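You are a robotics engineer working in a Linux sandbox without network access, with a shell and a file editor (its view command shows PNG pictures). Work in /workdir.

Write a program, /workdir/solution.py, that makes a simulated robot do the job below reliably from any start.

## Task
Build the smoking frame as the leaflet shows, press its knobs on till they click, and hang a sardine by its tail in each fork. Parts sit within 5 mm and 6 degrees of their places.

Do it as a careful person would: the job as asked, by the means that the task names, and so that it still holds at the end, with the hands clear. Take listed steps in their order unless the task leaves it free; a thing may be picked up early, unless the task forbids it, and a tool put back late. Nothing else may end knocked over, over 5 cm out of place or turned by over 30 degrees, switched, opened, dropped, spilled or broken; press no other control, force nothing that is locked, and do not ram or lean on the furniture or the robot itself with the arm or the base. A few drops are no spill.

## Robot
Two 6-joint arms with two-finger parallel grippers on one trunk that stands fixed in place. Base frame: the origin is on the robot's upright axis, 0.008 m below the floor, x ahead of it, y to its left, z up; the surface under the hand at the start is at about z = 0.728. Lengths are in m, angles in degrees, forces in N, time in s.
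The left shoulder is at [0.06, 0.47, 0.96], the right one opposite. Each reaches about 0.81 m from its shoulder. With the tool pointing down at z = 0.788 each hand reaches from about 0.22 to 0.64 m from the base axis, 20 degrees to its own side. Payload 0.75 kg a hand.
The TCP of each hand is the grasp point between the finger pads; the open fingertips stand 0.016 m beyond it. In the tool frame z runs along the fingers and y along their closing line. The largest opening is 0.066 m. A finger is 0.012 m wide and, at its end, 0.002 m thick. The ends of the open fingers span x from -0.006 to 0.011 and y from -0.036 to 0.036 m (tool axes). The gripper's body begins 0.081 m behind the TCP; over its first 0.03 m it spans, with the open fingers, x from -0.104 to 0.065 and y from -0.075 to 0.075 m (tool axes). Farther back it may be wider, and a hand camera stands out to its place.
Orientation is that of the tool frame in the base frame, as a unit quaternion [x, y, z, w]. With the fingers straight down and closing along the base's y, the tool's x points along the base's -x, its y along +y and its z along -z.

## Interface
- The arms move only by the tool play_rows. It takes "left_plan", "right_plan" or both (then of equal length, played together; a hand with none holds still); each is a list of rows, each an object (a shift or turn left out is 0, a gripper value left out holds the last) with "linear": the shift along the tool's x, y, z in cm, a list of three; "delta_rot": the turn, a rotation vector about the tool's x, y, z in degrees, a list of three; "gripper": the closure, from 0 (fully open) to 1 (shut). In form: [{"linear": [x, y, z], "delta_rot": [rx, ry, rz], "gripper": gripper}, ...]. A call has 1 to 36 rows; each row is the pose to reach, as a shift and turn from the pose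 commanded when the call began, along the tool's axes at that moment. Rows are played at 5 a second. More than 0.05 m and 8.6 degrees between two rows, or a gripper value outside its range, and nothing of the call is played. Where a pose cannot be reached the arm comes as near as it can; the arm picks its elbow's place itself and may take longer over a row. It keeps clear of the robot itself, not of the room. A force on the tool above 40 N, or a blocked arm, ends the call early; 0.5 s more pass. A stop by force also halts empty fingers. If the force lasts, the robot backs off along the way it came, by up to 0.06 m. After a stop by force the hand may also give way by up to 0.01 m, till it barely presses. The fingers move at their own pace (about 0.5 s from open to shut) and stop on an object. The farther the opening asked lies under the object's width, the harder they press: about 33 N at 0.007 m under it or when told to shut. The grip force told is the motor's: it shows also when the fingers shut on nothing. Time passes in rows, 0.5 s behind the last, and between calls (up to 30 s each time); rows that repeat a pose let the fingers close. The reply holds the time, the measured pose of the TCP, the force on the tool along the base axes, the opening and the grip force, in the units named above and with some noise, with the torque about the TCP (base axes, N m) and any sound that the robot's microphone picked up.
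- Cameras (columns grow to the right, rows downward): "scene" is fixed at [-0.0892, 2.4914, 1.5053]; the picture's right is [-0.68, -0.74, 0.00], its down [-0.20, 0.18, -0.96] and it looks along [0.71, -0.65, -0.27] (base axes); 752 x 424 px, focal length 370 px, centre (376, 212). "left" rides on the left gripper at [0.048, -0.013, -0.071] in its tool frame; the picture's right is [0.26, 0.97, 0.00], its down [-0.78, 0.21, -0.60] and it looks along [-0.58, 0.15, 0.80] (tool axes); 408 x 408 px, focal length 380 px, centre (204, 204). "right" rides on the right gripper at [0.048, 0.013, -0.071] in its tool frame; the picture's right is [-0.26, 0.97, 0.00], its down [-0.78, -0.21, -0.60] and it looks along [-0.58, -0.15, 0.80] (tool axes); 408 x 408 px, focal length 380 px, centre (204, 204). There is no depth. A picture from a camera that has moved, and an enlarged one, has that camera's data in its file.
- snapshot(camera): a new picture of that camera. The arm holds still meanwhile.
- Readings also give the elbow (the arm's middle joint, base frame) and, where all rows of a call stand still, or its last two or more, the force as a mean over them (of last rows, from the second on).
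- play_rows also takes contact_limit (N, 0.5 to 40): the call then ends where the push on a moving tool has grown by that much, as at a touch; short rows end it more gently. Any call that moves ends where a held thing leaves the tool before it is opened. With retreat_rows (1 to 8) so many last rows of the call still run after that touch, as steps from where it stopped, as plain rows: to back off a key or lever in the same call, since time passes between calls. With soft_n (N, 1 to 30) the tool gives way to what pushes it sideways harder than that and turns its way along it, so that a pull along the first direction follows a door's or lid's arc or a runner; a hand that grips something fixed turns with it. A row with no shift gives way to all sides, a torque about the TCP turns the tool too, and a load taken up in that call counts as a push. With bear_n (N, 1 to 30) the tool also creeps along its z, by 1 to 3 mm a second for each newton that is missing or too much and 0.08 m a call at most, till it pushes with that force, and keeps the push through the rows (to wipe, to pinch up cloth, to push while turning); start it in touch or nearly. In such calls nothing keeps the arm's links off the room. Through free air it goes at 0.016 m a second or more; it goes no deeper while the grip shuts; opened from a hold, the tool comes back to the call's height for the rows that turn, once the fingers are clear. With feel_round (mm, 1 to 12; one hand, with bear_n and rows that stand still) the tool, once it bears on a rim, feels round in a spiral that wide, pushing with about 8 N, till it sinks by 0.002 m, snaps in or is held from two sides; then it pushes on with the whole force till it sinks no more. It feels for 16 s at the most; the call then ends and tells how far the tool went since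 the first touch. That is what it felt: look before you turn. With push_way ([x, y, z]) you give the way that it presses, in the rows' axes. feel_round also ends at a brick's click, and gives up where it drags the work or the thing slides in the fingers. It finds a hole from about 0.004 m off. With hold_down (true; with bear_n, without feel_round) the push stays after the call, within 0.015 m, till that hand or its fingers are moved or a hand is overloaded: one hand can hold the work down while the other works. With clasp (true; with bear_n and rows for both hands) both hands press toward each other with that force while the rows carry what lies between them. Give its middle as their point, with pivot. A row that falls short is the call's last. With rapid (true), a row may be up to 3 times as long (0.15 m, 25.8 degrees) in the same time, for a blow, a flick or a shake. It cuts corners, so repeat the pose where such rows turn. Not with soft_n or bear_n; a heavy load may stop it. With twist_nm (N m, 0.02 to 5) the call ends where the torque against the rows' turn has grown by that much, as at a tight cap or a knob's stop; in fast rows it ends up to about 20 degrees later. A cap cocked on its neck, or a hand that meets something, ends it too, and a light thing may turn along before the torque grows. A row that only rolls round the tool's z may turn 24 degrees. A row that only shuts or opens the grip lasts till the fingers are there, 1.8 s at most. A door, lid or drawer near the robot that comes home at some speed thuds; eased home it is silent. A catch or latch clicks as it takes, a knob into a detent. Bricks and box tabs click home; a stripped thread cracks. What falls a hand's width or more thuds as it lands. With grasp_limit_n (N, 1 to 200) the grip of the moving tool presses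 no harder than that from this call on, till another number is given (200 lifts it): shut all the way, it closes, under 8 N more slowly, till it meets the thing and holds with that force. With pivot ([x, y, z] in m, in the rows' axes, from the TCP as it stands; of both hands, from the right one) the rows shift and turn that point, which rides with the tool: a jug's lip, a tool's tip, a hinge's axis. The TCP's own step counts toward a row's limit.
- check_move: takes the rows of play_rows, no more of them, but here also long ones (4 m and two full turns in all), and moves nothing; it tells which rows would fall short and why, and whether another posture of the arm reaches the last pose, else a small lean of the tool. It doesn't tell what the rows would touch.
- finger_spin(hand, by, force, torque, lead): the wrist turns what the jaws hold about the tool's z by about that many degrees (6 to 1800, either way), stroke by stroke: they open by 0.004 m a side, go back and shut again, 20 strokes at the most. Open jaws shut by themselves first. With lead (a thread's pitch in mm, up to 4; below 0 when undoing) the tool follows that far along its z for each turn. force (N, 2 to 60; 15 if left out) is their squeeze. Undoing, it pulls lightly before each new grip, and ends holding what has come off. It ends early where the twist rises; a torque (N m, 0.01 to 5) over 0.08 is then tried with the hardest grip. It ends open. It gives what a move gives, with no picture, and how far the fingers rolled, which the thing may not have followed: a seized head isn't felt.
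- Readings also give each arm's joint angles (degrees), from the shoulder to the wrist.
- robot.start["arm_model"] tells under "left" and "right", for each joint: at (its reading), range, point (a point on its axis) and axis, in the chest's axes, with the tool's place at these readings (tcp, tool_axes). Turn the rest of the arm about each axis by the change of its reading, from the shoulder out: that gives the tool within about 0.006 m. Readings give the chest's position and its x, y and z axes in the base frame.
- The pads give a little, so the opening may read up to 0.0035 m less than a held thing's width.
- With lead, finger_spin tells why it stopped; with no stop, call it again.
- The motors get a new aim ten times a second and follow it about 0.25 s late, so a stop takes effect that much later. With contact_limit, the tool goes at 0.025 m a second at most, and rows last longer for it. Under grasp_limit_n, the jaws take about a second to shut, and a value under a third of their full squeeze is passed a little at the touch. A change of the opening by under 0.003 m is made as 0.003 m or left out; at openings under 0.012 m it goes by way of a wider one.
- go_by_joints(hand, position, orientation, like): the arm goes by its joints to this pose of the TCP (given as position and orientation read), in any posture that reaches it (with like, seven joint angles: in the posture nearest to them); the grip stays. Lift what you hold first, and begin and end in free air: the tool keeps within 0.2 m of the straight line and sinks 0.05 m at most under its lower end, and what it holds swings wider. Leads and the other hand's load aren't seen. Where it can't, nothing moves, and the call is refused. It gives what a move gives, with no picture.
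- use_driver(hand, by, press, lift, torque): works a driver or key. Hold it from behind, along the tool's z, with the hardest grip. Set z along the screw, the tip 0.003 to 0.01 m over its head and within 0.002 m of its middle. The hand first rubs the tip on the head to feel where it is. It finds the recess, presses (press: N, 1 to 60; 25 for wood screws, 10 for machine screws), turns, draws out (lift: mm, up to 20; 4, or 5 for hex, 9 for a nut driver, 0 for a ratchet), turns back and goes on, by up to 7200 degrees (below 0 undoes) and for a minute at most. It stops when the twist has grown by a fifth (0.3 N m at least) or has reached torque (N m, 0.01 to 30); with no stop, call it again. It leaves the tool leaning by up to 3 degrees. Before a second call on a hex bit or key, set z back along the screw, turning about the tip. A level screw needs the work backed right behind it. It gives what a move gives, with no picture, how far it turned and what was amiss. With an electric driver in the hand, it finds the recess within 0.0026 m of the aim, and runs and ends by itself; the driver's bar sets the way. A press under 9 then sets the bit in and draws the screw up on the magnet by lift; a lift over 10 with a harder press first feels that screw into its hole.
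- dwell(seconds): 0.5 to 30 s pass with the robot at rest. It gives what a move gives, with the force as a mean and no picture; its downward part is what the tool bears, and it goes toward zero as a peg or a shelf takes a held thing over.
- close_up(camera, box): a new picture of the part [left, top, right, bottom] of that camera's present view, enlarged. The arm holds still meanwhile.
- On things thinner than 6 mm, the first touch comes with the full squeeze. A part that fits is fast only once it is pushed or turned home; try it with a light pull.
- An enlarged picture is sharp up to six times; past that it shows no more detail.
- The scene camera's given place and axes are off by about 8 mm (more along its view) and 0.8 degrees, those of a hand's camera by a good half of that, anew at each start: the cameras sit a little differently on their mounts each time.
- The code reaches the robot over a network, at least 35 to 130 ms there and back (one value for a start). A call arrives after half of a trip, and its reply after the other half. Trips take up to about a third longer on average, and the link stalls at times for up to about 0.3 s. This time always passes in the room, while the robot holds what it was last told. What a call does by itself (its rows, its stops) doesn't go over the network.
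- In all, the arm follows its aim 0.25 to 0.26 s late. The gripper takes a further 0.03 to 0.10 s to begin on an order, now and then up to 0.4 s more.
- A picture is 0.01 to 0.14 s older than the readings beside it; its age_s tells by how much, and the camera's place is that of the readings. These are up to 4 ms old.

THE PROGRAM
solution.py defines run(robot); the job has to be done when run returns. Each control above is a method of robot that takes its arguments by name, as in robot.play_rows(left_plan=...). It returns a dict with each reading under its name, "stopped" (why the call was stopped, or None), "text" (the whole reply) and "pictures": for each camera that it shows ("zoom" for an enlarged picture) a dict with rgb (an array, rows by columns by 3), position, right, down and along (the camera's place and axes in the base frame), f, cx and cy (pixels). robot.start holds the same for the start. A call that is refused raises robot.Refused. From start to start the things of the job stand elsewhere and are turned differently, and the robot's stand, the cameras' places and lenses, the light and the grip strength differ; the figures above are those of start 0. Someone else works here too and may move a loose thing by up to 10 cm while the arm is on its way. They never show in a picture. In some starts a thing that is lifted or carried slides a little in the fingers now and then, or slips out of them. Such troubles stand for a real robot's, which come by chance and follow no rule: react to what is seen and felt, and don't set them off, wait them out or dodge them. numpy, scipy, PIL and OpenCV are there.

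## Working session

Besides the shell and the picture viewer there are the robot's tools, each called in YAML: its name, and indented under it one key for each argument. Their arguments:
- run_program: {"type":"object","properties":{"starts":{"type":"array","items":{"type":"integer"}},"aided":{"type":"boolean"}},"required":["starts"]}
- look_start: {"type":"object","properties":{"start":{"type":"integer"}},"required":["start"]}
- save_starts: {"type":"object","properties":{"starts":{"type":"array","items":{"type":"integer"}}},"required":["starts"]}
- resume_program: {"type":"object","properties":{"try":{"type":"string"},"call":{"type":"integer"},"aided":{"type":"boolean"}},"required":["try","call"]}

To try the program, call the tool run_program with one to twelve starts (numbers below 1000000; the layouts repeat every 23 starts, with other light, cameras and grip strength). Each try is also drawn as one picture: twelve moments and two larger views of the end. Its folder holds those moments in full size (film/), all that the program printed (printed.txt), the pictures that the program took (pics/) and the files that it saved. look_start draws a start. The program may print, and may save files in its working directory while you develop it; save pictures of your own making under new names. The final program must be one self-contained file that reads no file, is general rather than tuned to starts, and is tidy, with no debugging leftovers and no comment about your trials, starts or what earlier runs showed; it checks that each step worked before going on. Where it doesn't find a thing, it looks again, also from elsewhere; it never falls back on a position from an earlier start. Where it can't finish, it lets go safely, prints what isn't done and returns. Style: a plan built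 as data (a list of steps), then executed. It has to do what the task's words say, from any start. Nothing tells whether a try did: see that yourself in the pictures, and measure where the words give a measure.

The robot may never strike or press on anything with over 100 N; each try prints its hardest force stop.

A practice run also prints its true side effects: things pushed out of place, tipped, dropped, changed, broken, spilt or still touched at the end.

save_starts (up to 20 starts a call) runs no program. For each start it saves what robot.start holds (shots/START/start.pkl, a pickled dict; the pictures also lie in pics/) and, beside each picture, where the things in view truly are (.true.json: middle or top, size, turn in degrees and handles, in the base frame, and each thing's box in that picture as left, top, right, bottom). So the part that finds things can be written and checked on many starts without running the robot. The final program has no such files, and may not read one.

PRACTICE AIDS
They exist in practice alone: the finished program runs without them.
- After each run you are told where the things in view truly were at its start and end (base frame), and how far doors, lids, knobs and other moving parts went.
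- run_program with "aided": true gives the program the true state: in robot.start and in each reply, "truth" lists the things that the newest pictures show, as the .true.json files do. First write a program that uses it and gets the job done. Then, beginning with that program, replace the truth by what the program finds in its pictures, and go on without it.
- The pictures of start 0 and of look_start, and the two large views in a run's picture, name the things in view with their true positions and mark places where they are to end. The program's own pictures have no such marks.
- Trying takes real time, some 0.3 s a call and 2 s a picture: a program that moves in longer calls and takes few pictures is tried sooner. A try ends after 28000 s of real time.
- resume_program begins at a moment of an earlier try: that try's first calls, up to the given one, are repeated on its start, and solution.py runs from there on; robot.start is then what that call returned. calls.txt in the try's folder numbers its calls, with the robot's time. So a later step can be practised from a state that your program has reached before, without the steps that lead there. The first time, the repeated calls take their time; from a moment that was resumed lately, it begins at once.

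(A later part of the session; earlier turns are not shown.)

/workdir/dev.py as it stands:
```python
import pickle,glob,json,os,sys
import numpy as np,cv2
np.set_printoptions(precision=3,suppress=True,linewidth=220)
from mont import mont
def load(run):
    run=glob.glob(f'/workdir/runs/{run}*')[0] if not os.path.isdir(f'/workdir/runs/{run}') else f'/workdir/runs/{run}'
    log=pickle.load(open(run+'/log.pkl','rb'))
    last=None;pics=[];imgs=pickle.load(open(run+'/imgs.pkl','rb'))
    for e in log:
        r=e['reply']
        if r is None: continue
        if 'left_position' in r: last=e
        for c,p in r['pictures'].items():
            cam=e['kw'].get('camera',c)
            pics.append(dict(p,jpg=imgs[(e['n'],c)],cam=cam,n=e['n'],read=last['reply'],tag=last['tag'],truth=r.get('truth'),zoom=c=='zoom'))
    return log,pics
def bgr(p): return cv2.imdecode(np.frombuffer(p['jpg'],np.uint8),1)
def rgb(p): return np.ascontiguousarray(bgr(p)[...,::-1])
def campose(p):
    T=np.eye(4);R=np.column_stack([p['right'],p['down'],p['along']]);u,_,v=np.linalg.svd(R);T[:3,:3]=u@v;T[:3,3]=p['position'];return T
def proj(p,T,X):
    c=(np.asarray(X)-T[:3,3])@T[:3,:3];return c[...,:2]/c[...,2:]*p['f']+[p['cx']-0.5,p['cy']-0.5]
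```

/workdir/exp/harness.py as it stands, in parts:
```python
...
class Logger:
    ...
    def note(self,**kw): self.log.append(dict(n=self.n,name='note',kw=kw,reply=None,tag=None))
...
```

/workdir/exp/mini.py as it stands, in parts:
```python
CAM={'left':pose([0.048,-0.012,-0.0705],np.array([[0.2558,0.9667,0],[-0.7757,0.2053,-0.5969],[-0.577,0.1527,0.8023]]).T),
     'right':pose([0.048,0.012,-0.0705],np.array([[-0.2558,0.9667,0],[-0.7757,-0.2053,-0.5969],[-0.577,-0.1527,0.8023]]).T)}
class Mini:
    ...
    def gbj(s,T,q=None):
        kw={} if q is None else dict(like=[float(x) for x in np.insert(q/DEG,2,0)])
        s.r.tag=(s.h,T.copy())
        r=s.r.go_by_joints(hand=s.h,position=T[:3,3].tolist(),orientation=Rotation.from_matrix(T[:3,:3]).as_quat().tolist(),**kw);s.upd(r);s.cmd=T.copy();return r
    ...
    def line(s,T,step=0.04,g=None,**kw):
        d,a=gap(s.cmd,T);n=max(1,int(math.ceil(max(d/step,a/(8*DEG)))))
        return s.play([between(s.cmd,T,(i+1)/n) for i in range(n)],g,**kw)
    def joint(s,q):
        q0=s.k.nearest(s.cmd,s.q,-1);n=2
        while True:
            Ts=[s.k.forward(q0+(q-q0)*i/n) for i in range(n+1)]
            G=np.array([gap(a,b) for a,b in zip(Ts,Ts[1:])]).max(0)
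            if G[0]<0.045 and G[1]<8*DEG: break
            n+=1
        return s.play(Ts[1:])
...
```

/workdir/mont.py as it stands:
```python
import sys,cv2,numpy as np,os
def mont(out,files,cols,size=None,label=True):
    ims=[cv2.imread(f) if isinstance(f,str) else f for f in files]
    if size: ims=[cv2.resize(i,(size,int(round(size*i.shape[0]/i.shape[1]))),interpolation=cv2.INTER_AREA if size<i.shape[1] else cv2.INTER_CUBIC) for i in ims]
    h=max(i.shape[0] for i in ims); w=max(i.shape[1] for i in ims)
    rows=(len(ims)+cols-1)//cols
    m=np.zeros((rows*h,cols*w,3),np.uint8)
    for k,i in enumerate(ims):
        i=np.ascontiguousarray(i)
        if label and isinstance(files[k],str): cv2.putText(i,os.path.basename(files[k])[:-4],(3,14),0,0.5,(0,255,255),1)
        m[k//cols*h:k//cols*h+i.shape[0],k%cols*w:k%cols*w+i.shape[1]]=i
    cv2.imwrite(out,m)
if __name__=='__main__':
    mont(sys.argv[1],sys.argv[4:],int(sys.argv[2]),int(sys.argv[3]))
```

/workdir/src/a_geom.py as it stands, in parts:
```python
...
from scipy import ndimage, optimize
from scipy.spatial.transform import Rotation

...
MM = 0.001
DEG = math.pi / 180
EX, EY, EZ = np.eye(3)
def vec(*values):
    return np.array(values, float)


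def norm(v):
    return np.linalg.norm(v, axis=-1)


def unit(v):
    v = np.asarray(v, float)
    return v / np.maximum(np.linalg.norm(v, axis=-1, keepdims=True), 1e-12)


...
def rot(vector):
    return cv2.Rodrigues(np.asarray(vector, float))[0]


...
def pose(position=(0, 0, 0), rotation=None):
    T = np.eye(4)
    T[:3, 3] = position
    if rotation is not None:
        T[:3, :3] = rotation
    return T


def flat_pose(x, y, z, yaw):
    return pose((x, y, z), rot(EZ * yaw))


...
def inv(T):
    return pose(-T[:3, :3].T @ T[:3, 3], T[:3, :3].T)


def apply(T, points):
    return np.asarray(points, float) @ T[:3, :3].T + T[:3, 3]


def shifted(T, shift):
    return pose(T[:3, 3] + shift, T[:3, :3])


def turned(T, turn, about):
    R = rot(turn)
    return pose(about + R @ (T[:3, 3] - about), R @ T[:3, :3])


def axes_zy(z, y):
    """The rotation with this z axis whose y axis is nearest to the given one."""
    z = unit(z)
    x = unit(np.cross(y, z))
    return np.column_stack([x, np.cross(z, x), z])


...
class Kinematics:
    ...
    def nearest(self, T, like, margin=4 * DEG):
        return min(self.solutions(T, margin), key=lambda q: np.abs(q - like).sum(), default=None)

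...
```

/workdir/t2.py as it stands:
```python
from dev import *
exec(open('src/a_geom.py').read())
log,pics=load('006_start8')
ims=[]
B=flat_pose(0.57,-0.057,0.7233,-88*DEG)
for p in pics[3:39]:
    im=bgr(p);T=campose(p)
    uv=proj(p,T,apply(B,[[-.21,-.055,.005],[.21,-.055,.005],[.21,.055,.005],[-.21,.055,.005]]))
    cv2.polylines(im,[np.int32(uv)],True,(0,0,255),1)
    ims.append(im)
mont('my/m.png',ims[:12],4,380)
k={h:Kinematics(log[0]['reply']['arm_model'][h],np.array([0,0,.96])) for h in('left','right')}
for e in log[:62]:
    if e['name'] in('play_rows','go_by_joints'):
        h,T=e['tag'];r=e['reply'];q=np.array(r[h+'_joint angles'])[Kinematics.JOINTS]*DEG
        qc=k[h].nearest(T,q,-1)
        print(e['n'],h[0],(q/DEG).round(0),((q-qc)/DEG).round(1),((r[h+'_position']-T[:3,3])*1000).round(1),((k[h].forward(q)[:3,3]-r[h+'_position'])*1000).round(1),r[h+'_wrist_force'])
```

```bash
cd /workdir; ls -la runs/006_start8; python3 t2.py
```

```text
total 8264
drwxr-xr-x 4 agent agent    4096 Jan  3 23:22 .
drwxr-xr-x 8 agent agent    4096 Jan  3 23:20 ..
-rw-r--r-- 1 agent agent    3161 Jan  1  1970 calls.txt
drwxr-xr-x 2 agent agent    4096 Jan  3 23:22 film
-rw-r--r-- 1 agent agent 1315044 Jan  1  1970 film.png
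-rw-r--r-- 1 agent agent 6491389 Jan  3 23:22 imgs.pkl
-rw-r--r-- 1 agent agent  614628 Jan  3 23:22 log.pkl
drwxr-xr-x 2 agent agent    4096 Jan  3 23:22 pics
-rw-r--r-- 1 agent agent       0 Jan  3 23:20 printed.txt
-rw-r--r-- 1 agent agent    9558 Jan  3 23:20 solution.py
1 l [-18. -19. 112.  -0.  88. -18.] [ 0.3  0.8  0.1 -0.1 -0.   0.3] [ 1.5 -1.  -4.1] [-0.3  0.2  0. ] [3.4, 0.7, 1.0]
2 r [-18. -19. 112.  -0.  88. -18.] [ 0.4  0.9  0.1 -0.3  0.   0.3] [ 1.4  0.5 -4.1] [-0.1 -0.  -0.3] [3.9, -0.4, 2.0]
3 l [45. 12. 99. 14. 47.  6.] [-0.1  0.4  0.8 -0.4  0.7 -0.1] [-3.7  5.1 -9.6] [0.4 0.2 0.1] [-2.8, 2.6, 0.0]
5 l [64. 19. 53.  0. 90. 63.] [-0.1  0.2  1.2  0.1 -0.1 -0.5] [ 0.3  1.  -9.7] [-0.   0.2  0.1] [-2.7, 5.2, -4.1]
7 l [66. 19. 47. -1. 97. 62.] [-0.2  1.1  1.2  0.2 -0.1  0.5] [  1.9  -2.2 -15.9] [ 0.  -0.1  0.2] [-0.5, 1.7, -3.1]
9 l [42.  1. 99. 18. 60. 12.] [ 0.3  1.4 -0.1 -0.4  0.6  0.7] [ -0.7  -0.9 -11.4] [-0.1 -0.3  0.5] [4.0, -2.9, 0.5]
11 l [ 46. -27. 111.  25.  50.  78.] [-0.1  0.8  0.1 -0.3  0.5 -0.1] [ 2.1 -0.3 -7.1] [-0.5 -0.3 -0.2] [2.8, -1.7, 1.7]
13 l [ 62.  -1.  91.  -8.  43. 132.] [-0.2  0.1  1.4  0.7  0.3 -0.6] [ -1.8   2.7 -13.4] [0.1 0.1 0.4] [-1.4, 3.9, -1.2]
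15 l [ 62.  -1.  91.  -8.  43. 132.] [0.3 0.3 1.2 0.2 0.2 0.1] [ -4.    0.3 -12.3] [ 0.2  0.1 -0.2] [-1.8, 4.3, -1.7]
17 l [ 61.  -1.  91.  -7.  42. 131.] [0.2 0.9 0.4 0.4 0.2 0.1] [ -1.4  -2.9 -12.1] [-0.2  0.1 -0. ] [0.6, -2.1, 1.9]
19 l [ 62.  -1.  91.  -8.  42. 132.] [-0.6  0.6  0.8  0.7 -0.  -0.8] [  2.7   1.1 -11.9] [ 0.2  0.3 -0. ] [0.9, 0.5, 0.4]
21 l [ 66.   6. 104. -16.  32.  93.] [-0.4  0.2  0.4  0.5 -0.1  0.1] [ 1.4  2.6 -4.9] [0.3 0.  0.7] [-0.3, -1.2, 2.2]
23 l [ 42. -15. 134.   7.  29. -26.] [ 0.1  1.1 -0.1  0.2  0.3  0.1] [-1.2 -0.1 -6.7] [-0.1 -0.2 -0. ] [2.9, -3.5, -0.2]
25 l [24. 36. 56. 50. 70. 78.] [ 0.3  0.3  1.3 -0.6 -0.1 -0.4] [ -2.9  -0.  -13.2] [-0.4 -0.3  0.1] [-7.0, 3.1, -1.8]
27 l [ 61.  20.  77. -20.  76.  -4.] [-0.2  1.8  0.2  0.4  0.1  0.4] [ -0.2  -0.1 -16.5] [ 0.4  0.1 -0. ] [3.9, -6.3, 0.2]
29 l [ 33.  -9. 113.  47.  49.  31.] [ 0.3  1.1  0.3 -0.6  0.2 -0.6] [ -0.7  -0.8 -11.2] [-0.2  0.   0.2] [3.2, -1.8, 1.4]
31 l [ 63.  17.  91. -13.  36. 100.] [ 0.1  0.1  1.6  0.6  0.  -0.6] [ -4.8   5.4 -13.3] [0.1 0.1 0.8] [-1.6, 4.0, 0.3]
33 l [ 63.  18.  90. -13.  36. 100.] [ 0.3  0.3  1.5 -0.  -0.1  0.2] [ -5.    3.7 -13.4] [-0.5 -0.  -0.4] [-2.9, 4.3, -0.4]
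35 l [ 63.  18.  90. -13.  36. 100.] [0.3 1.  0.3 0.  0.  0.2] [ -3.2  -0.5 -12.6] [0.4 0.1 0.6] [-0.7, -1.9, 0.0]
37 l [ 63.  18.  90. -13.  36. 101.] [-0.3  0.7  0.9  0.3 -0.3 -0.5] [  0.7   3.6 -12.6] [0.2 0.3 0. ] [0.1, 1.6, -0.5]
39 l [ 25.  40.  27.  37. 111.  25.] [ 0.1  0.2  1.4 -0.8 -0.2  0.2] [ 0.6  0.3 -9.6] [ 0.3  0.4 -0.1] [-7.5, 3.3, -3.2]
41 l [ 68.  19. 101. -51.  56.  -2.] [-0.1  1.8 -0.1  0.6  0.1  0.3] [ -0.6   2.1 -15. ] [ 0.  -0.4 -0.1] [1.7, -4.9, -1.1]
43 l [ 78.  40.  59. -41.  60. 144.] [-0.2  0.4  1.3  0.1 -0.1 -0.5] [  1.1   4.5 -13.7] [-0.3 -0.   0.2] [-0.5, 7.4, -0.8]
45 l [ 28. -41. 142.  67.  41.  38.] [ 0.1  0.7  0.  -0.7  0.5  0.2] [-0.9 -1.  -5.4] [0.  0.  0.3] [1.1, -1.5, 1.7]
47 l [22.  4. 88. 36. 82.  1.] [ 0.2  0.1  1.3  0.1 -0.2  0.6] [-3.7 -0.3 -7.9] [-0.2 -0.   0.2] [-3.7, 1.1, -1.4]
49 l [ 69.  11.  60. -22. 106. -14.] [-0.1  0.3  1.1  0.4 -0.1  0.4] [-0.5 -0.1 -8.1] [-0.   0.1 -0. ] [-3.0, 4.8, -4.4]
51 l [ 69.  11.  60. -23. 106. -14.] [0.3 0.1 1.3 0.2 0.1 0.5] [-3.4 -0.5 -8.2] [0.3 0.4 0.4] [-3.0, 5.2, -3.9]
53 l [ 68.  11.  60. -23. 106. -14.] [0.5 1.  0.2 0.1 0.2 0.6] [-1.9 -4.5 -8.5] [-0.2  0.   0.3] [-0.1, -3.7, 3.1]
55 l [ 68.  11.  60. -23. 106. -14.] [-0.3  0.5  0.9  0.2 -0.2 -0. ] [ 1.5 -0.1 -8.8] [ 0.3 -0.1  0.5] [0.3, 3.5, -3.6]
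57 l [ 69.  39.  49. -15.  78.  75.] [-0.3  0.5  1.   0.2  0.4 -0.5] [  1.    4.7 -12.3] [-0.2  0.2  0.2] [-2.3, 7.6, -1.9]
59 l [25. -1. 70. 34. 98. 28.] [ 0.4  1.3 -0.1 -0.5  0.   0.6] [ 4.4 -3.4 -8.9] [-0.3  0.2  0.3] [4.3, -2.9, 3.2]
61 l [ 39.  18.  45.   2. 111. -30.] [-0.3  0.5  0.6  0.3  0.4  0.2] [ 1.1  1.1 -7. ] [-0.3  0.1  0.2] [-4.0, 4.3, -3.6]
```

View /workdir/my/m.png

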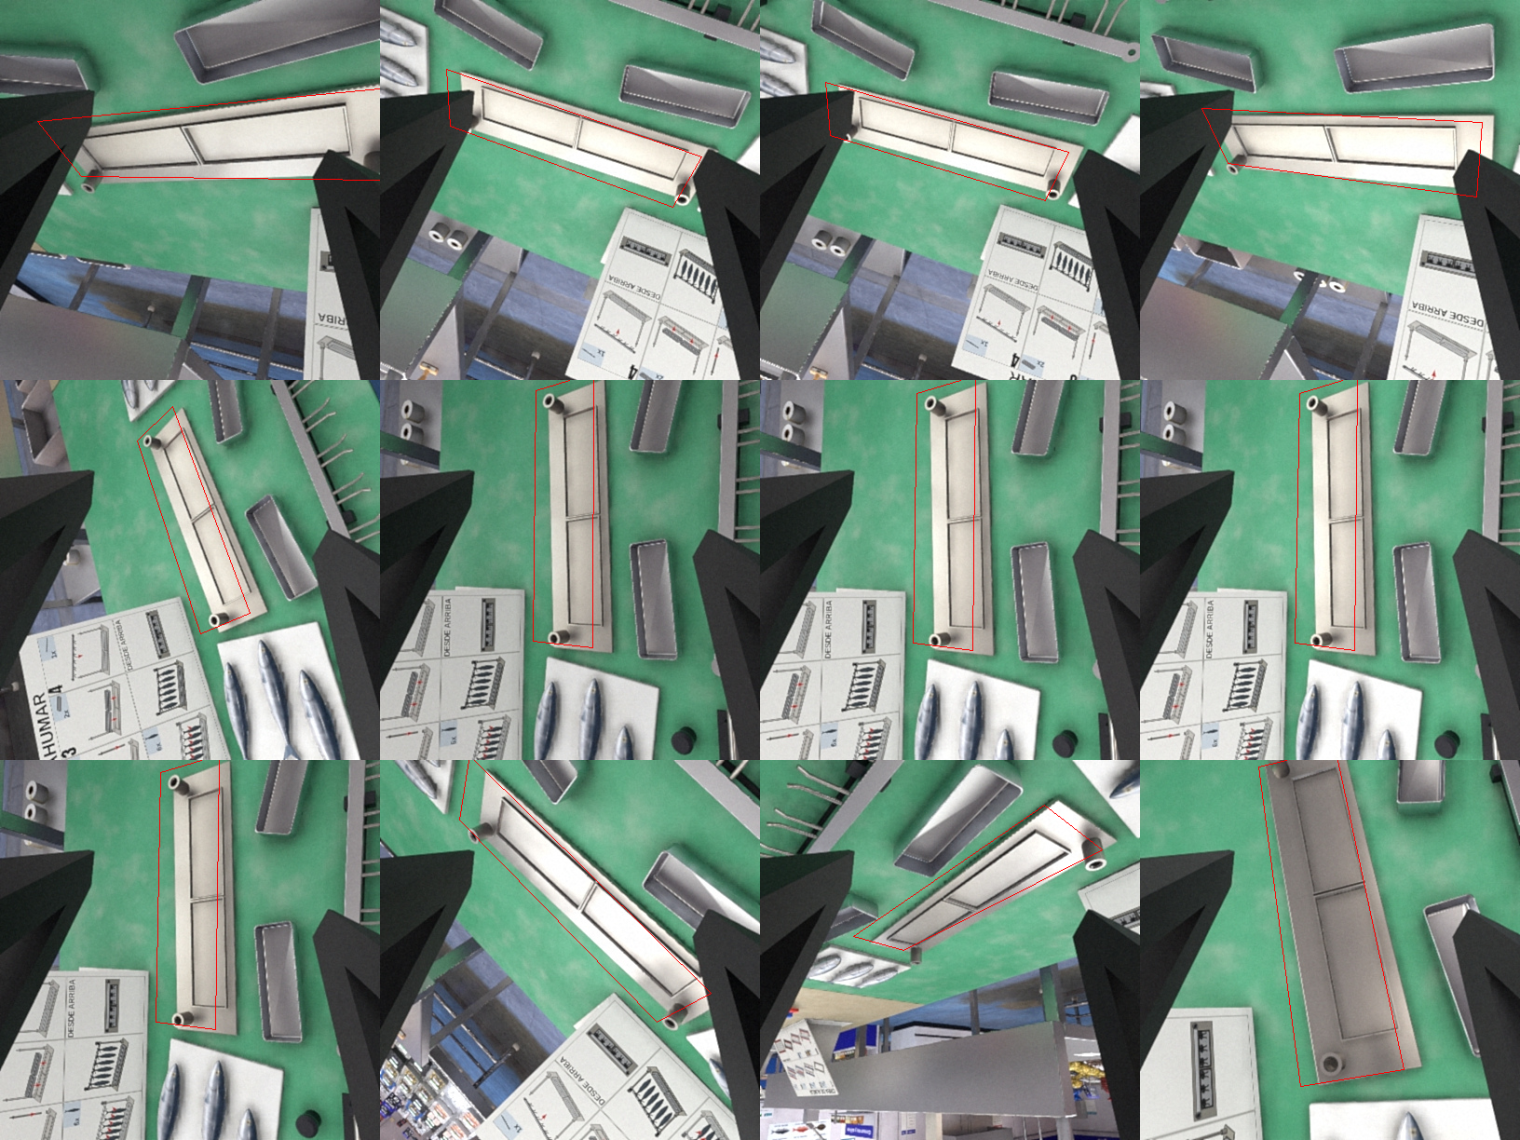

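```bash
cd /workdir; cat > exp/e2.py <<'E'

def run(robot):
    zt=0.7233
    A={h:Mini(robot,h) for h in('left','right')}
    home={h:pose([0.3,0.55*s,1.05],rot(EY*math.pi)) for h,s in(('left',1),('right',-1))}
    for h in A: r=A[h].gbj(home[h])
    B=flat_pose(0.57,-0.057,zt,-88*DEG);Tr=flat_pose(0.429,-0.213,zt,-104*DEG);Bar=flat_pose(0.324,-0.043,zt,-92*DEG)
    Po=flat_pose(0.294,-0.376,zt,-95*DEG);K=flat_pose(0.415,-0.393,zt,-90*DEG);F=flat_pose(0.488,-0.429,zt,-93*DEG);F2=flat_pose(0.62,-0.443,zt,-95*DEG)
    V=[('basetop',B,[0.1,0,0.006],[0,-.01,0.4],0.26),('socktop',B,[0.19,0.035,0.037],[0,-.01,0.3],0.08),('sockside',B,[0.19,0.035,0.02],[0.3,0,0.09],0.09),('rimside',B,[0.17,-0.01,0.01],[0.3,0,0.1],0.14),
       ('troughtop',Tr,[0,0,0.024],[0,-.01,0.35],0.2),('troughside',Tr,[0.08,0,0.012],[0.3,0,0.1],0.09),
       ('bartop',Bar,[0.15,0,0.02],[0,-.01,0.3],0.14),('bartop2',Bar,[0.1,0,0.02],[0,-.01,0.42],0.27),('barside',Bar,[0.17,0,0.02],[0.25,0,0.08],0.11),
       ('posttop',Po,[0,0,0.018],[0,-.01,0.42],0.27),('pintop',Po,[0.1,0,0.018],[0,-.01,0.3],0.08),('foottop',Po,[-0.1,0,0.018],[0,-.01,0.3],0.08),
       ('knobside',K,[0,0,0.015],[0.25,0,0.085],0.07),('fishtop',F,[0,0,0.019],[0,-.01,0.4],0.23),('fishside',F,[0,0,0.019],[0,-0.26,0.075],0.23),('tailtop',F,[0.07,0,0.019],[0,-.01,0.3],0.08)]
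    a=A['right']
    for name,O,t,d,w in V:
        t=apply(O,t);eye=t+O[:3,:3]@d;best=None
        for roll in ((90,) if 'top' in name else range(-180,180,5)):
            z=unit(t-eye)
            R=axes_zy(z,O[:3,1]) if 'top' in name else axes_zy(z,EZ)
            T=pose(eye,R)@pose([0,0,0],rot(-EX*(12*DEG if w>0.1 else 4*DEG)))@inv(CAM['right'])
            q=a.k.nearest(T,np.r_[0,0,1,0,1,0]);break
        if q is None: print(name,'no');continue
        up=shifted(T,EZ*max(0,zt+0.22-T[2,3]))
        a.joint(a.k.nearest(up,q,0));a.line(T);r=robot.snapshot(camera='right');p=r['pictures']['right']
        c=t-p['position'];z=c@p['along'];u=204+380*c@p['right']/z;v=204+380*c@p['down']/z;h=380*w/2/z+8
        robot.close_up(camera='right',box=[int(max(0,u-h)),int(max(0,v-h)),int(min(408,u+h)),int(min(408,v+h))]);robot.note(name=name,O=O,t=t,w=w)
        a.line(up)
    a.joint(a.k.nearest(pose([0.4,-0.2,1.0],rot(EY*math.pi)),a.q))
    robot.close_up(camera='scene',box=[400,0,560,150])
    a.line(turned(a.cmd,EZ*90*DEG,a.cmd[:3,3]))
    robot.close_up(camera='scene',box=[400,0,560,150])
E
cat src/a_geom.py exp/mini.py exp/e2.py exp/harness.py > solution.py
```

```text
(no output)
```

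run_program:
  starts: [8]
  aided: true

```text
start 8: the program ran to its end; ended at 79 s after 71 calls; force stops 0; side effects: none; picture: runs/007_start8/film.png
truly, at the start (base frame, m): frame base middle [0.57, -0.057, 0.742], turned -88.0 degrees; frame post middle [0.338, 0.296, 0.741], turned 3.0 degrees; drip trough middle [0.441, 0.068, 0.735], turned -85.0 degrees; frame post middle [0.294, -0.376, 0.741], turned 175.0 degrees; drip trough middle [0.429, -0.213, 0.735], turned -104.0 degrees; fork bar middle [0.324, -0.043, 0.743], turned -92.0 degrees; brined sardine middle [0.488, 0.344, 0.742], turned 86.0 degrees; brined sardine middle [0.544, 0.284, 0.742], turned 82.0 degrees; brined sardine middle [0.63, 0.301, 0.742], turned 78.0 degrees; brined sardine middle [0.488, -0.429, 0.742], turned -93.0 degrees; brined sardine middle [0.554, -0.436, 0.742], turned -98.0 degrees; brined sardine middle [0.62, -0.443, 0.742], turned -95.0 degrees; lock knob middle [0.401, 0.248, 0.739], turned -108.0 degrees; lock knob middle [0.415, -0.393, 0.739], turned -121.0 degrees; bar rest middle [0.345, -0.043, 0.73], turned -92.0 degrees; post cradle middle [0.337, 0.284, 0.732], turned -87.0 degrees
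truly, at the end (base frame, m): frame base middle [0.57, -0.057, 0.742], turned -88.0 degrees; frame post middle [0.338, 0.296, 0.741], turned 3.0 degrees; drip trough middle [0.441, 0.068, 0.735], turned -85.0 degrees; frame post middle [0.294, -0.376, 0.741], turned 175.0 degrees; drip trough middle [0.429, -0.213, 0.735], turned -104.0 degrees; fork bar middle [0.324, -0.043, 0.743], turned -92.0 degrees; brined sardine middle [0.488, 0.344, 0.742], turned 86.0 degrees; brined sardine middle [0.544, 0.284, 0.742], turned 82.0 degrees; brined sardine middle [0.63, 0.301, 0.742], turned 78.0 degrees; brined sardine middle [0.488, -0.429, 0.742], turned -93.0 degrees; brined sardine middle [0.554, -0.436, 0.742], turned -98.0 degrees; brined sardine middle [0.62, -0.443, 0.742], turned -95.0 degrees; lock knob middle [0.401, 0.248, 0.739], turned -108.0 degrees; lock knob middle [0.415, -0.393, 0.739], turned -121.0 degrees; bar rest middle [0.345, -0.043, 0.73], turned -92.0 degrees; post cradle middle [0.295, -0.363, 0.732], turned -95.0 degrees
basetop no
socktop no
fishtop no
```

```bash
cd /workdir; cat > t3.py <<'E'
from dev import *
log,pics=load('007_start8')
mont('my/m.png',[bgr(p) for p in pics if p['zoom'] and p['cam']=='right'],4,408)
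mont('my/m2.png',[bgr(p) for p in pics if p['zoom'] and p['cam']=='scene'],2,600)
E
python3 t3.py
```

```text
(no output)
```

View /workdir/my/m.png

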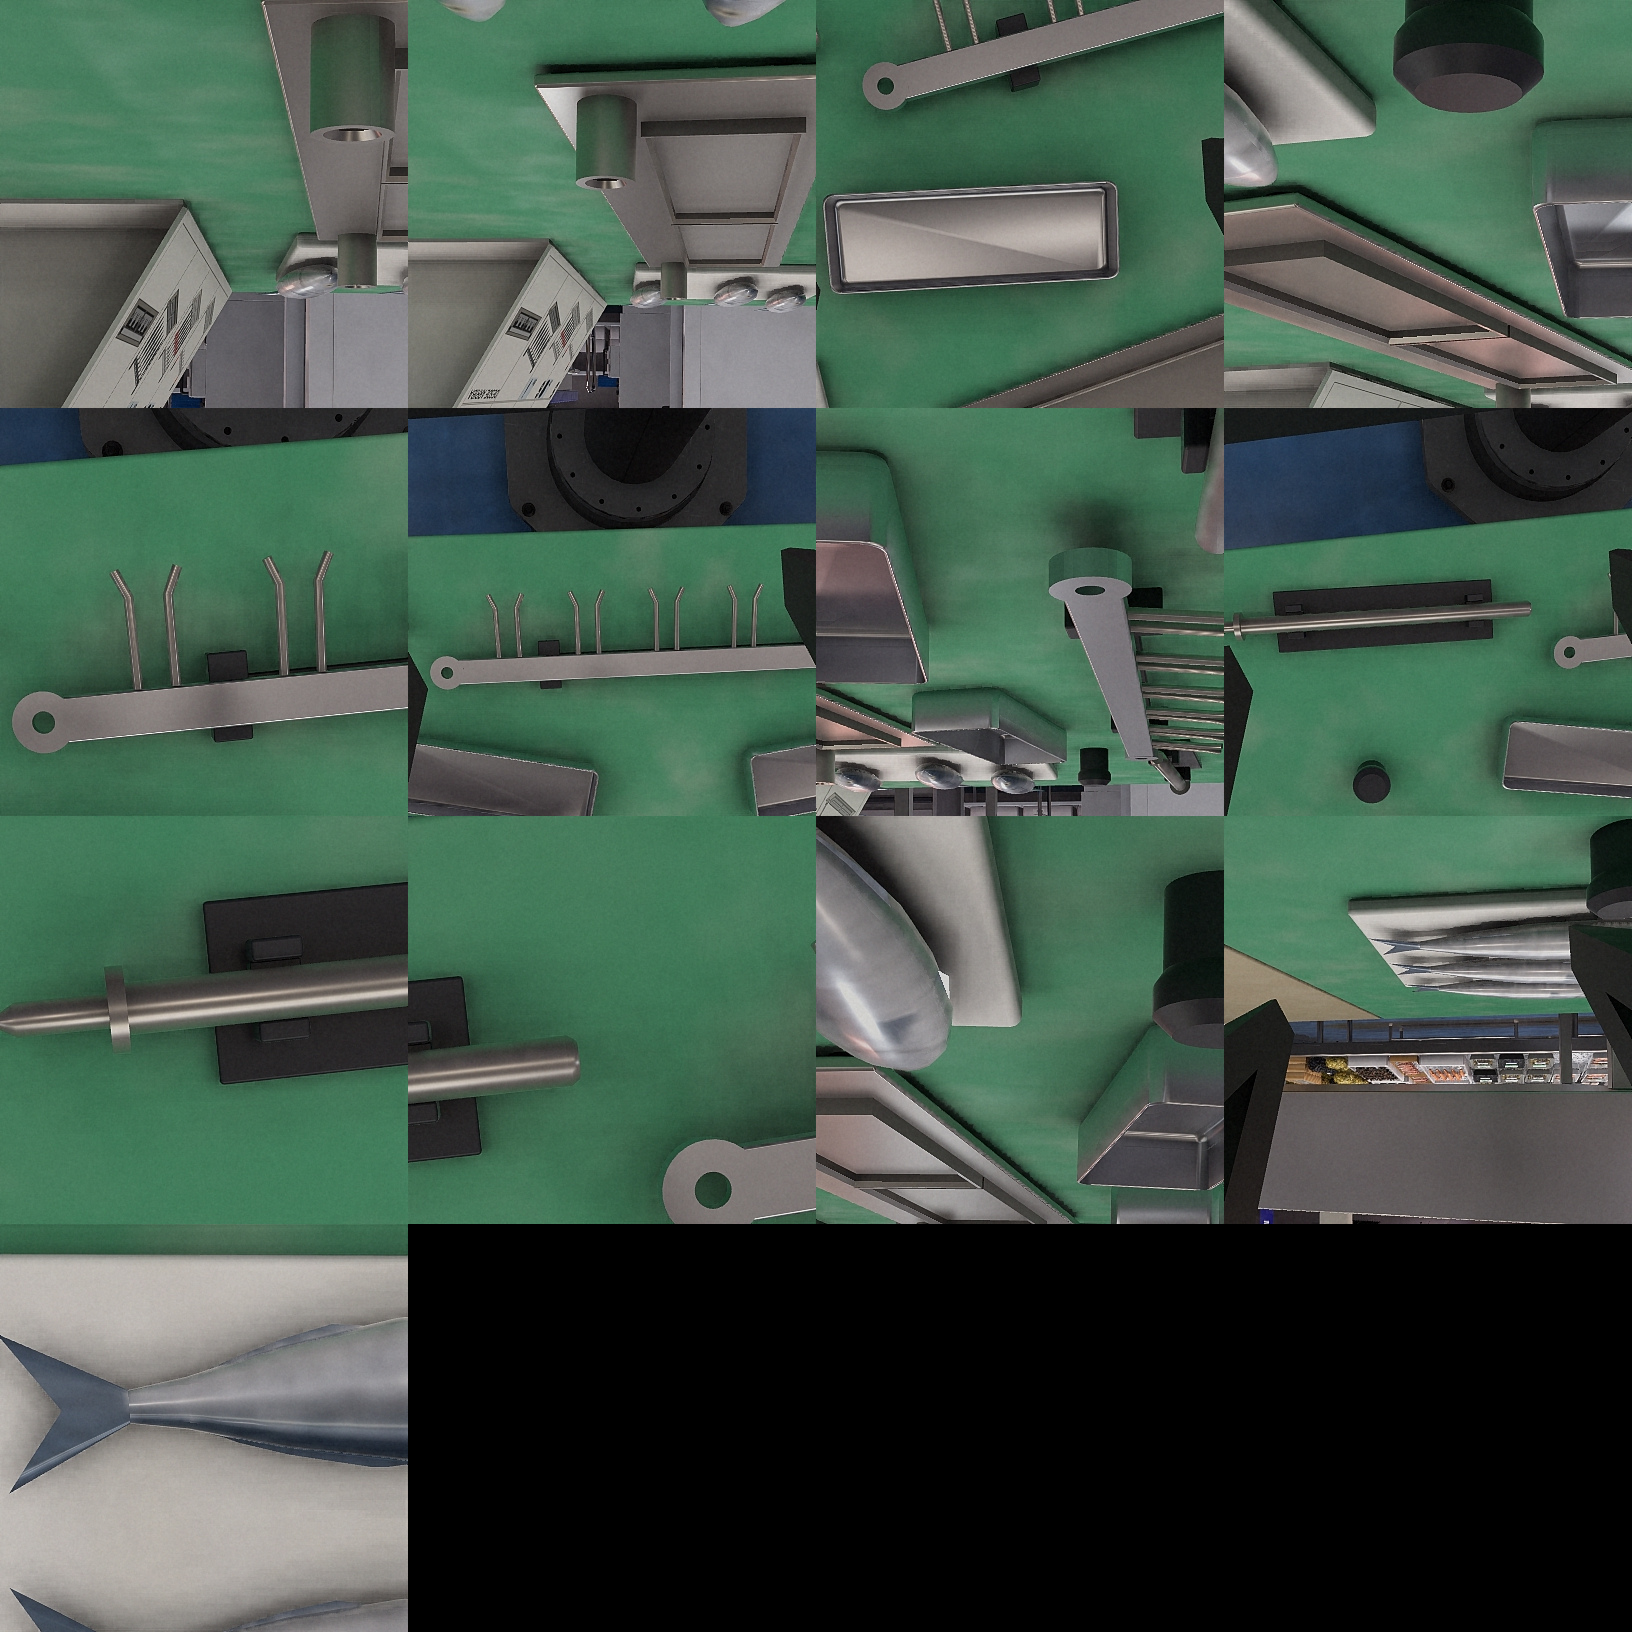

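View /workdir/my/m2.png

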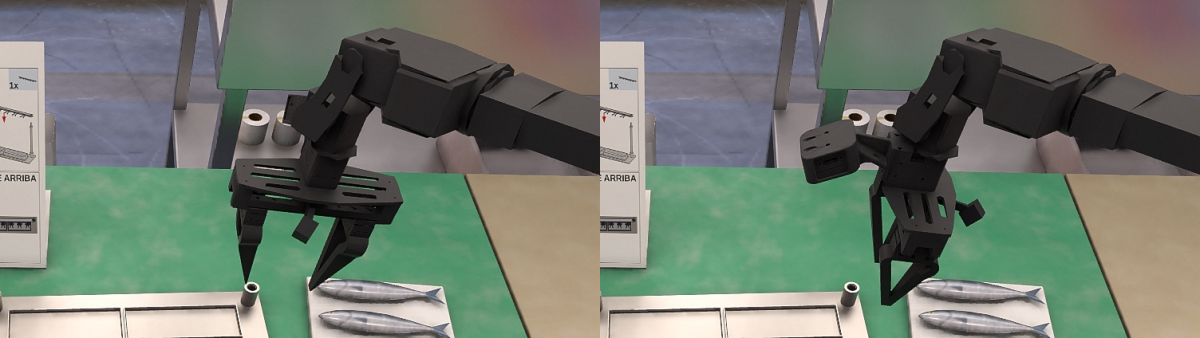

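```bash
cd /workdir; cat > src/b_vision.py <<'E'


# ---------------------------------------------------------------------------
# Vision: shapes are fitted to the edges in pictures
# ---------------------------------------------------------------------------

class Shape:
    """A rigid thing as sharp edges, round bodies and convex solids; built in millimetres."""

    def __init__(self):
        self.edges = np.zeros((0, 6))
        self.rounds = np.zeros((0, 13))
        self.solids = []

    def path(self, corners, closed=False):
        corners = np.array(corners, float)
        for a, b in zip(corners, np.roll(corners, -1, 0) if closed else corners[1:]):
            n = max(1, round(norm(b - a)))
            step = np.tile((b - a) / n, (n, 1))
            middles = a + step * (np.arange(n)[:, None] + 0.5)
            self.edges = np.vstack([self.edges, np.hstack([middles, step]) * MM])

    def solid(self, corners):
        corners = np.array(corners, float).reshape(-1, 3) * MM
        hull = ConvexHull(corners)
        self.solids.append((corners[hull.vertices], np.unique(hull.equations.round(6), axis=0)))

    def box(self, low, high, edges=True):
        (x0, y0, z0), (x1, y1, z1) = low, high
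        faces = [[(x0, y0, z), (x1, y0, z), (x1, y1, z), (x0, y1, z)] for z in (z0, z1)]
        self.solid(faces)
        for face in faces if edges else []:
            self.path(face, closed=True)

    @staticmethod
    def circle(centre, radius, axis=EZ, count=48):
        R = axes_zy(axis, EY if abs(unit(axis)[1]) < 0.9 else EX)
        t = np.arange(count)[:, None] * 2 * math.pi / count
        return np.asarray(centre, float) + radius * (np.cos(t) * R[:, 0] + np.sin(t) * R[:, 1])

    def ring(self, centre, radius, axis=EZ):
        self.path(self.circle(centre, radius, axis), closed=True)

    def cone(self, a, b, radius_a, radius_b, flat=1.0, solid=True):
        """A round body from a to b; flat squeezes it along z."""
        a, b = vec(*a), vec(*b)
        R = axes_zy(b - a, EY if abs(unit(b - a)[1]) < 0.9 else EX)
        u, v = R[:, 0] * flat, R[:, 1]
        n = max(1, round(norm(b - a)))
        t = (np.arange(n)[:, None] + 0.5) / n
        r = radius_a + t * (radius_b - radius_a)
        rows = np.hstack([a + t * (b - a), r * u, r * v, np.tile((b - a) / n, (n, 1))]) * MM
        self.rounds = np.vstack([self.rounds, np.hstack([rows, (radius_b - radius_a) / n / r])])
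        if solid:
            t = np.arange(10)[:, None] * math.pi / 5
            rim = np.cos(t) * u + np.sin(t) * v
            self.solid([a + radius_a * rim, b + radius_b * rim])

    def outline(self, eye):
        """Points and steps along all edges and silhouettes, as seen from the eye."""
        c, u, v, step, growth = np.split(self.rounds, [3, 6, 9, 12], axis=1)
        a, b, w = (((eye - c) * d).sum(1) / (d * d).sum(1) for d in (u, v, step))
        cosine = (1 + growth[:, 0] * w) / np.maximum(np.hypot(a, b), 1e-9)
        parts = [self.edges]
        for side in (1, -1):
            t = (np.arctan2(b, a) + side * np.arccos(np.clip(cosine, -1, 1)))[:, None]
            out = np.cos(t) * u + np.sin(t) * v
            parts.append(np.hstack([c + out, step + growth * out])[np.abs(cosine) < 0.97])
        rows = np.vstack(parts)
        return rows[:, :3], rows[:, 3:]

    def hides(self, eye, points, margin=-0.2 * MM):
        """Which of the points the solids, grown by the margin, hide from the eye."""
        hidden = np.zeros(len(points), bool)
        for _, planes in self.solids:
            start = planes[:, :3] @ eye + planes[:, 3] - margin
            rate = (points - eye) @ planes[:, :3].T + 1e-12
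            t = -start / rate
            enter = np.where(rate < 0, t, 0).max(1)
            leave = np.where(rate > 0, t, 1).min(1)
            hidden |= np.maximum(enter, 0) < np.minimum(leave, 1)
        return hidden


class Picture:
    """A picture with its lens, its camera's estimated pose and what stands in the way in it."""

    def __init__(self, data, camera):
        self.rgb = np.asarray(data["rgb"])
        self.f = data["f"]
        self.centre = vec(data["cx"], data["cy"]) - 0.5
        self.size = vec(*self.rgb.shape[1::-1])
        self.camera = camera
        self.screens = []
        self.smooth = cv2.GaussianBlur(self.rgb.astype(np.float32), (0, 0), 0.7)

    def pixels(self, points):
        """Where points given in the camera's frame show."""
        return points[..., :2] / np.maximum(points[..., 2:], 1e-4) * self.f + self.centre

    def project(self, points):
        return self.pixels(apply(inv(self.camera), points))

    def rays(self, pixels):
        flat = (np.asarray(pixels, float) - self.centre) / self.f
        return np.concatenate([flat, np.ones_like(flat[..., :1])], -1) @ self.camera[:3, :3].T

    def on_plane(self, pixels, z):
        rays = self.rays(pixels)
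        return self.camera[:3, 3] + rays * (z - self.camera[2, 3]) / rays[..., 2:]

    def inside(self, pixels, border=3):
        return np.all((pixels >= border) & (pixels <= self.size - 1 - border), axis=-1)

    def sample(self, pixels, image=None):
        image = self.smooth if image is None else image
        grid = pixels.astype(np.float32).reshape(len(pixels), -1, 2)
        values = cv2.remap(image, grid, None, cv2.INTER_LINEAR, borderMode=cv2.BORDER_REPLICATE)
        return values.reshape(pixels.shape[:-1] + image.shape[2:])


class Sighting:
    """A shape in a picture; place(x) is its pose in the camera's frame for the unknowns x."""

    def __init__(self, picture, shape, place, others=(), weight=1.0):
        self.picture, self.shape, self.place = picture, shape, place
        self.others, self.weight = others, weight

    def pick(self, x, spacing=3.0):
        """Choose evenly spaced visible points of the outline."""
        picture, T = self.picture, self.place(x)
        points, steps = self.shape.outline(inv(T)[:3, 3])
        seen = apply(T, points)
        at = picture.pixels(seen)
        along = picture.pixels(apply(T, points + steps)) - at
        length = norm(along) * (picture.inside(at) & (seen[:, 2] > 0.02))
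        spacing = max(spacing, length.sum() / 900)
        keep = np.flatnonzero(np.diff(np.floor(np.cumsum(length) / spacing), prepend=0) > 0)
        screens = [(self.shape, T, -0.2 * MM)] + picture.screens
        screens += [(shape, place(x), margin) for shape, place, margin in self.others]
        for shape, S, margin in screens:
            if len(keep):
                keep = keep[~shape.hides(inv(S)[:3, 3], apply(inv(S), seen[keep]), margin)]
        self.points, self.at, self.along = points[keep], at[keep], unit(along[keep])
        self.normal = self.along[:, ::-1] * (1, -1)

    def measure(self, x, reach):
        """Find the edges that cross the outline's normals within reach pixels."""
        self.pick(x)
        if not len(self.points):
            self.offsets = self.strength = np.zeros((0, 1))
            return
        s = np.arange(-reach - 1, reach + 1.1, 0.5)
        grid = (self.at[:, None, None] + s[None, :, None, None] * self.normal[:, None, None]
                + vec(-1.5, 0, 1.5)[None, None, :, None] * self.along[:, None, None])
        colours = self.picture.sample(grid)
        profile = colours.mean(2)
        slope = norm(profile[:, 2:] - profile[:, :-2])
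        sideways = norm(colours[:, 2:-2, 2] - colours[:, 2:-2, 0]) / 3
        before, here, after = slope[:, :-2], slope[:, 1:-1], slope[:, 2:]
        clear = np.maximum(here - sideways, 0) * ((here >= before) & (here > after))
        strength = clear ** 2 / (clear ** 2 + 7.0 ** 2)
        offsets = s[2:-2] + 0.25 * np.clip((after - before) / (2 * here - before - after + 1e-6), -1, 1)
        best = np.argsort(-strength, axis=1)[:, :6]
        self.offsets = np.take_along_axis(offsets, best, 1)
        self.strength = np.take_along_axis(strength, best, 1)

    def travel(self, x):
        """How far each point has moved along its normal since it was picked."""
        return ((self.picture.pixels(apply(self.place(x), self.points)) - self.at) * self.normal).sum(1)

    def support(self, x, width=1.0):
        """For each point, how well an edge of the picture agrees with it (0 to 1)."""
        miss = self.offsets - self.travel(x)[:, None]
        return (self.strength * np.exp(-0.5 * (miss / width) ** 2)).max(1)


def slopes(function, x, sigma):
    base = function(x)
    return np.column_stack([(function(x + d) - base) / 1e-3 for d in np.diag(sigma) * 1e-3])


def refine(sightings, x, sigma, widths=(4, 2.5, 1.5, 1.0, 0.7)):
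    """Pull the outlines onto the nearest edges; the unknowns are expected within sigma of zero."""
    x, sigma = np.array(x, float), np.asarray(sigma, float)
    for width in widths:
        for s in sightings:
            s.measure(x, int(2.5 * width + 2))
        rates = [slopes(s.travel, x, sigma) for s in sightings]
        for _ in range(4):
            H, g = np.eye(len(x)), -x / sigma
            for s, J in zip(sightings, rates):
                miss = s.offsets - s.travel(x)[:, None]
                odds = s.strength * np.exp(-0.5 * (miss / width) ** 2)
                share = odds / (odds.sum(1, keepdims=True) + 0.15) * s.weight * 0.3 / width ** 2
                H += J.T @ (J * share.sum(1)[:, None])
                g += J.T @ (share * miss).sum(1)
            x = x + np.linalg.solve(H, g) * sigma
    return x, H / np.outer(sigma, sigma)


def twist(x):
    return pose(x[:3], rot(x[3:6]))
E
sed -i 's/^from scipy.spatial.transform import Rotation/from scipy.spatial import ConvexHull\nfrom scipy.spatial.transform import Rotation/' src/a_geom.py
cat >> dev.py <<'E'
def draw(im,sights,x,scale=2,col=None):
    im=cv2.resize(np.ascontiguousarray(im),None,fx=scale,fy=scale,interpolation=cv2.INTER_CUBIC)
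    for s in sights:
        s.measure(x,4);sup=s.support(x)
        for a,g in zip(s.at,sup):
            u,v=np.round((a+0.5)*scale-0.5).astype(int);im[v:v+2,u:u+2]=col or ((0,255,255) if g>0.4 else (0,0,255))
    return im
E
cat > t4.py <<'E'
from dev import *
exec(open('src/a_geom.py').read());exec(open('src/b_vision.py').read())
def base(d):
    top,sy,sr,cr,x0,x1,y0,y1,rh,wt,sx=d
    s=Shape();s.box((-210,-55,0),(210,55,top),False);s.path([(-210,-55,top),(210,-55,top),(210,55,top),(-210,55,top)],True)
    for e in(1,-1):
        s.cone((e*sx,sy,top),(e*sx,sy,37),sr,sr);s.ring((e*sx,sy,37),sr);s.ring((e*sx,sy,top),sr);s.ring((e*sx,sy,37),cr)
        for z in (top,rh):
            for g in(0,wt): s.path([(e*(x0+g),y0+g,z),(e*(x1-g),y0+g,z),(e*(x1-g),y1-g,z),(e*(x0+g),y1-g,z)],True)
        for lo,hi in(((x0,y0),(x1,y0+wt)),((x0,y1-wt),(x1,y1)),((x0,y0),(x0+wt,y1)),((x1-wt,y0),(x1,y1))): s.box((e*lo[0],lo[1],top),(e*hi[0],hi[1],rh),False)
    return s
if __name__=='__main__':
    p=json.load(open('runs/004_start8/pics/004_zoom.json'));im=cv2.imread('runs/004_start8/pics/004_zoom.png')
    # homography from plate corners
    c=np.float32([[86.5,217],[689,202],[664.5,92],[93,103.5]]);o=np.float32([[-210,-55,5],[210,-55,5],[210,55,5],[-210,55,5]])
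    K=np.array([[p['f'],0,p['cx']-.5],[0,p['f'],p['cy']-.5],[0,0,1]])
    B=flat_pose(0.57,-0.057,0.7233,-88*DEG);T0=inv(campose(p))@B
    P=Picture(dict(p,rgb=im[...,::-1]),campose(p))
    r=optimize.least_squares(lambda x:np.r_[(P.pixels(apply(T0@twist(x),o*MM))-c).ravel(),x/0.01],np.zeros(6));T0=T0@twist(r.x);print(r.x,r.fun[:8])
    P.camera=inv(T0)
    for n,px,z in(('sockL',(114,95.5),37),('sockR',(651.5,82.5),37),('rim',(142.5,197),11),('rim',(145,131),11),('rim',(632.5,184),11),('rim',(618.5,120),11),('rim',(384,190.5),11),('rimb',(143,201),5)):
        print(n,P.on_plane(px,z*MM)*1000)
E
python3 t4.py
```

```text
[ 0.013  0.012 -0.004 -0.013 -0.011  0.006] [-0.111 -0.101  0.707  1.571 -0.892 -1.298  0.17  -0.197]
sockL [-190.504   28.959   37.   ]
sockR [189.925  30.074  37.   ]
rim [-170.728  -43.235   11.   ]
rim [-170.5     19.844   11.   ]
rim [171.022 -41.218  11.   ]
rim [170.417  20.378  11.   ]
rim [ -2.379 -42.155  11.   ]
rimb [-170.925  -41.475    5.   ]
```

```bash
cd /workdir; python3 - <<'E'
s=open('src/b_vision.py').read()
s=s.replace('''        return values.reshape(pixels.shape[:-1] + image.shape[2:])
''','''        return values.reshape(pixels.shape[:-1] + image.shape[2:])

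    def edge_maps(self, blur):
        """For twelve directions of a normal, how clearly an edge runs near each pixel."""
        if blur not in self.maps:
            gx = cv2.Sobel(self.smooth, -1, 1, 0) / 8
            gy = cv2.Sobel(self.smooth, -1, 0, 1) / 8
            slope = [norm(gx * math.cos(a) + gy * math.sin(a)) for a in np.arange(12) * math.pi / 12]
            disc = cv2.getStructuringElement(cv2.MORPH_ELLIPSE, (2 * blur + 1,) * 2)
            maps = []
            for k in range(12):
                clear = np.maximum(slope[k] - 2 * slope[(k + 6) % 12], 0).astype(np.float32)
                near = cv2.dilate(clear ** 2 / (clear ** 2 + 6.0 ** 2), disc)
                maps.append(cv2.GaussianBlur(near, (0, 0), 0.6 * blur))
            self.maps = {blur: np.array(maps)}
        return self.maps[blur]
''').replace('''        self.screens = []
''','''        self.screens = []
        self.maps = {}
''').replace('''def slopes(function''','''def slide(sightings, x, reach, blur=2):
    """The shift in pixels that best lays the outlines of one picture on its edges, and its score."""
    maps = sightings[0].picture.edge_maps(blur)
    height, width = maps.shape[1:]
    total, count = np.zeros((2 * reach + 1,) * 2, np.float32), 0
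    for s in sightings:
        s.pick(x, 2.0 + blur)
        bins = np.round(np.arctan2(s.normal[:, 1], s.normal[:, 0]) * 12 / math.pi).astype(int) % 12
        for (u, v), k in zip(np.round(s.at).astype(int) - reach, bins):
            patch = maps[k, max(v, 0):min(v + len(total), height), max(u, 0):min(u + len(total), width)]
            total[max(-v, 0):max(-v, 0) + patch.shape[0], max(-u, 0):max(-u, 0) + patch.shape[1]] += patch
        count += len(bins)
    v, u = np.unravel_index(total.argmax(), total.shape)
    return vec(u - reach, v - reach), total.max() / max(count, 1)


def slopes(function''')
open('src/b_vision.py','w').write(s)
E
cat > t5.py <<'E'
exec(open('t4.py').read().split("if __name__")[0])
import time
d0=[5,30,10,7.5,0.5,171,-42,20,11,2,190]
def aim(P,T,shift):
    c=P.pixels(T[:3,3]);a=unit(np.r_[(c-P.centre)/P.f,1]);b=unit(np.r_[(c+shift-P.centre)/P.f,1]);return pose([0,0,0],rot(np.cross(a,b)))@T
def fitall(run,B,S):
    log,pics=load(run);out=[];prev={}
    for p in pics[3:]:
        P=Picture(dict(p,rgb=rgb(p)),campose(p));T0=inv(P.camera)@B;c=[]
        for r in(-4,-2,0,2,4):
            T=pose([0,0,0],rot(unit(T0[:3,3])*r*DEG))@T0
            sh,sc=slide([Sighting(P,S,lambda x:T)],None,45);T=aim(P,T,sh)
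            s=Sighting(P,S,lambda x,T=T:T@twist(x));x,H=refine([s],np.zeros(6),[.01]*3+[.04]*3);s.measure(x,3)
            c.append((s.support(x,0.7).mean(),T@twist(x)))
        sc,T=max(c,key=lambda a:a[0]);out.append((p,T,sc))
    return out
if __name__=='__main__':
    S=base(d0);t=time.time()
    o=fitall('006_start8',flat_pose(0.57,-0.057,0.7233,-88*DEG),S);print(time.time()-t,np.array([a[2] for a in o]).round(2))
    pickle.dump(o,open('my/o8.pkl','wb'))
    mont('my/m.png',[draw(bgr(p),[Sighting(Picture(dict(p,rgb=rgb(p)),None),S,lambda x:T)],None) for p,T,sc in (o[0],o[11])],2)
E
python3 t5.py
```

```text
20.12989091873169 [0.63 0.72 0.75 0.68 0.76 0.75 0.75 0.76 0.74 0.69 0.7  0.6  0.72 0.73 0.7  0.7  0.69 0.69 0.54 0.7  0.71 0.77 0.65 0.76 0.76 0.76 0.76 0.37 0.69 0.66 0.69 0.58 0.71 0.71 0.71 0.71 0.6  0.78 0.71 0.63 0.75 0.49 0.7
 0.55 0.55 0.55 0.52 0.72 0.72 0.7  0.72 0.79 0.73 0.73 0.74 0.74 0.76 0.65 0.76 0.74 0.7  0.76 0.76 0.75 0.75 0.67 0.7  0.75 0.7  0.7  0.8  0.8  0.8  0.8  0.73 0.79]
```

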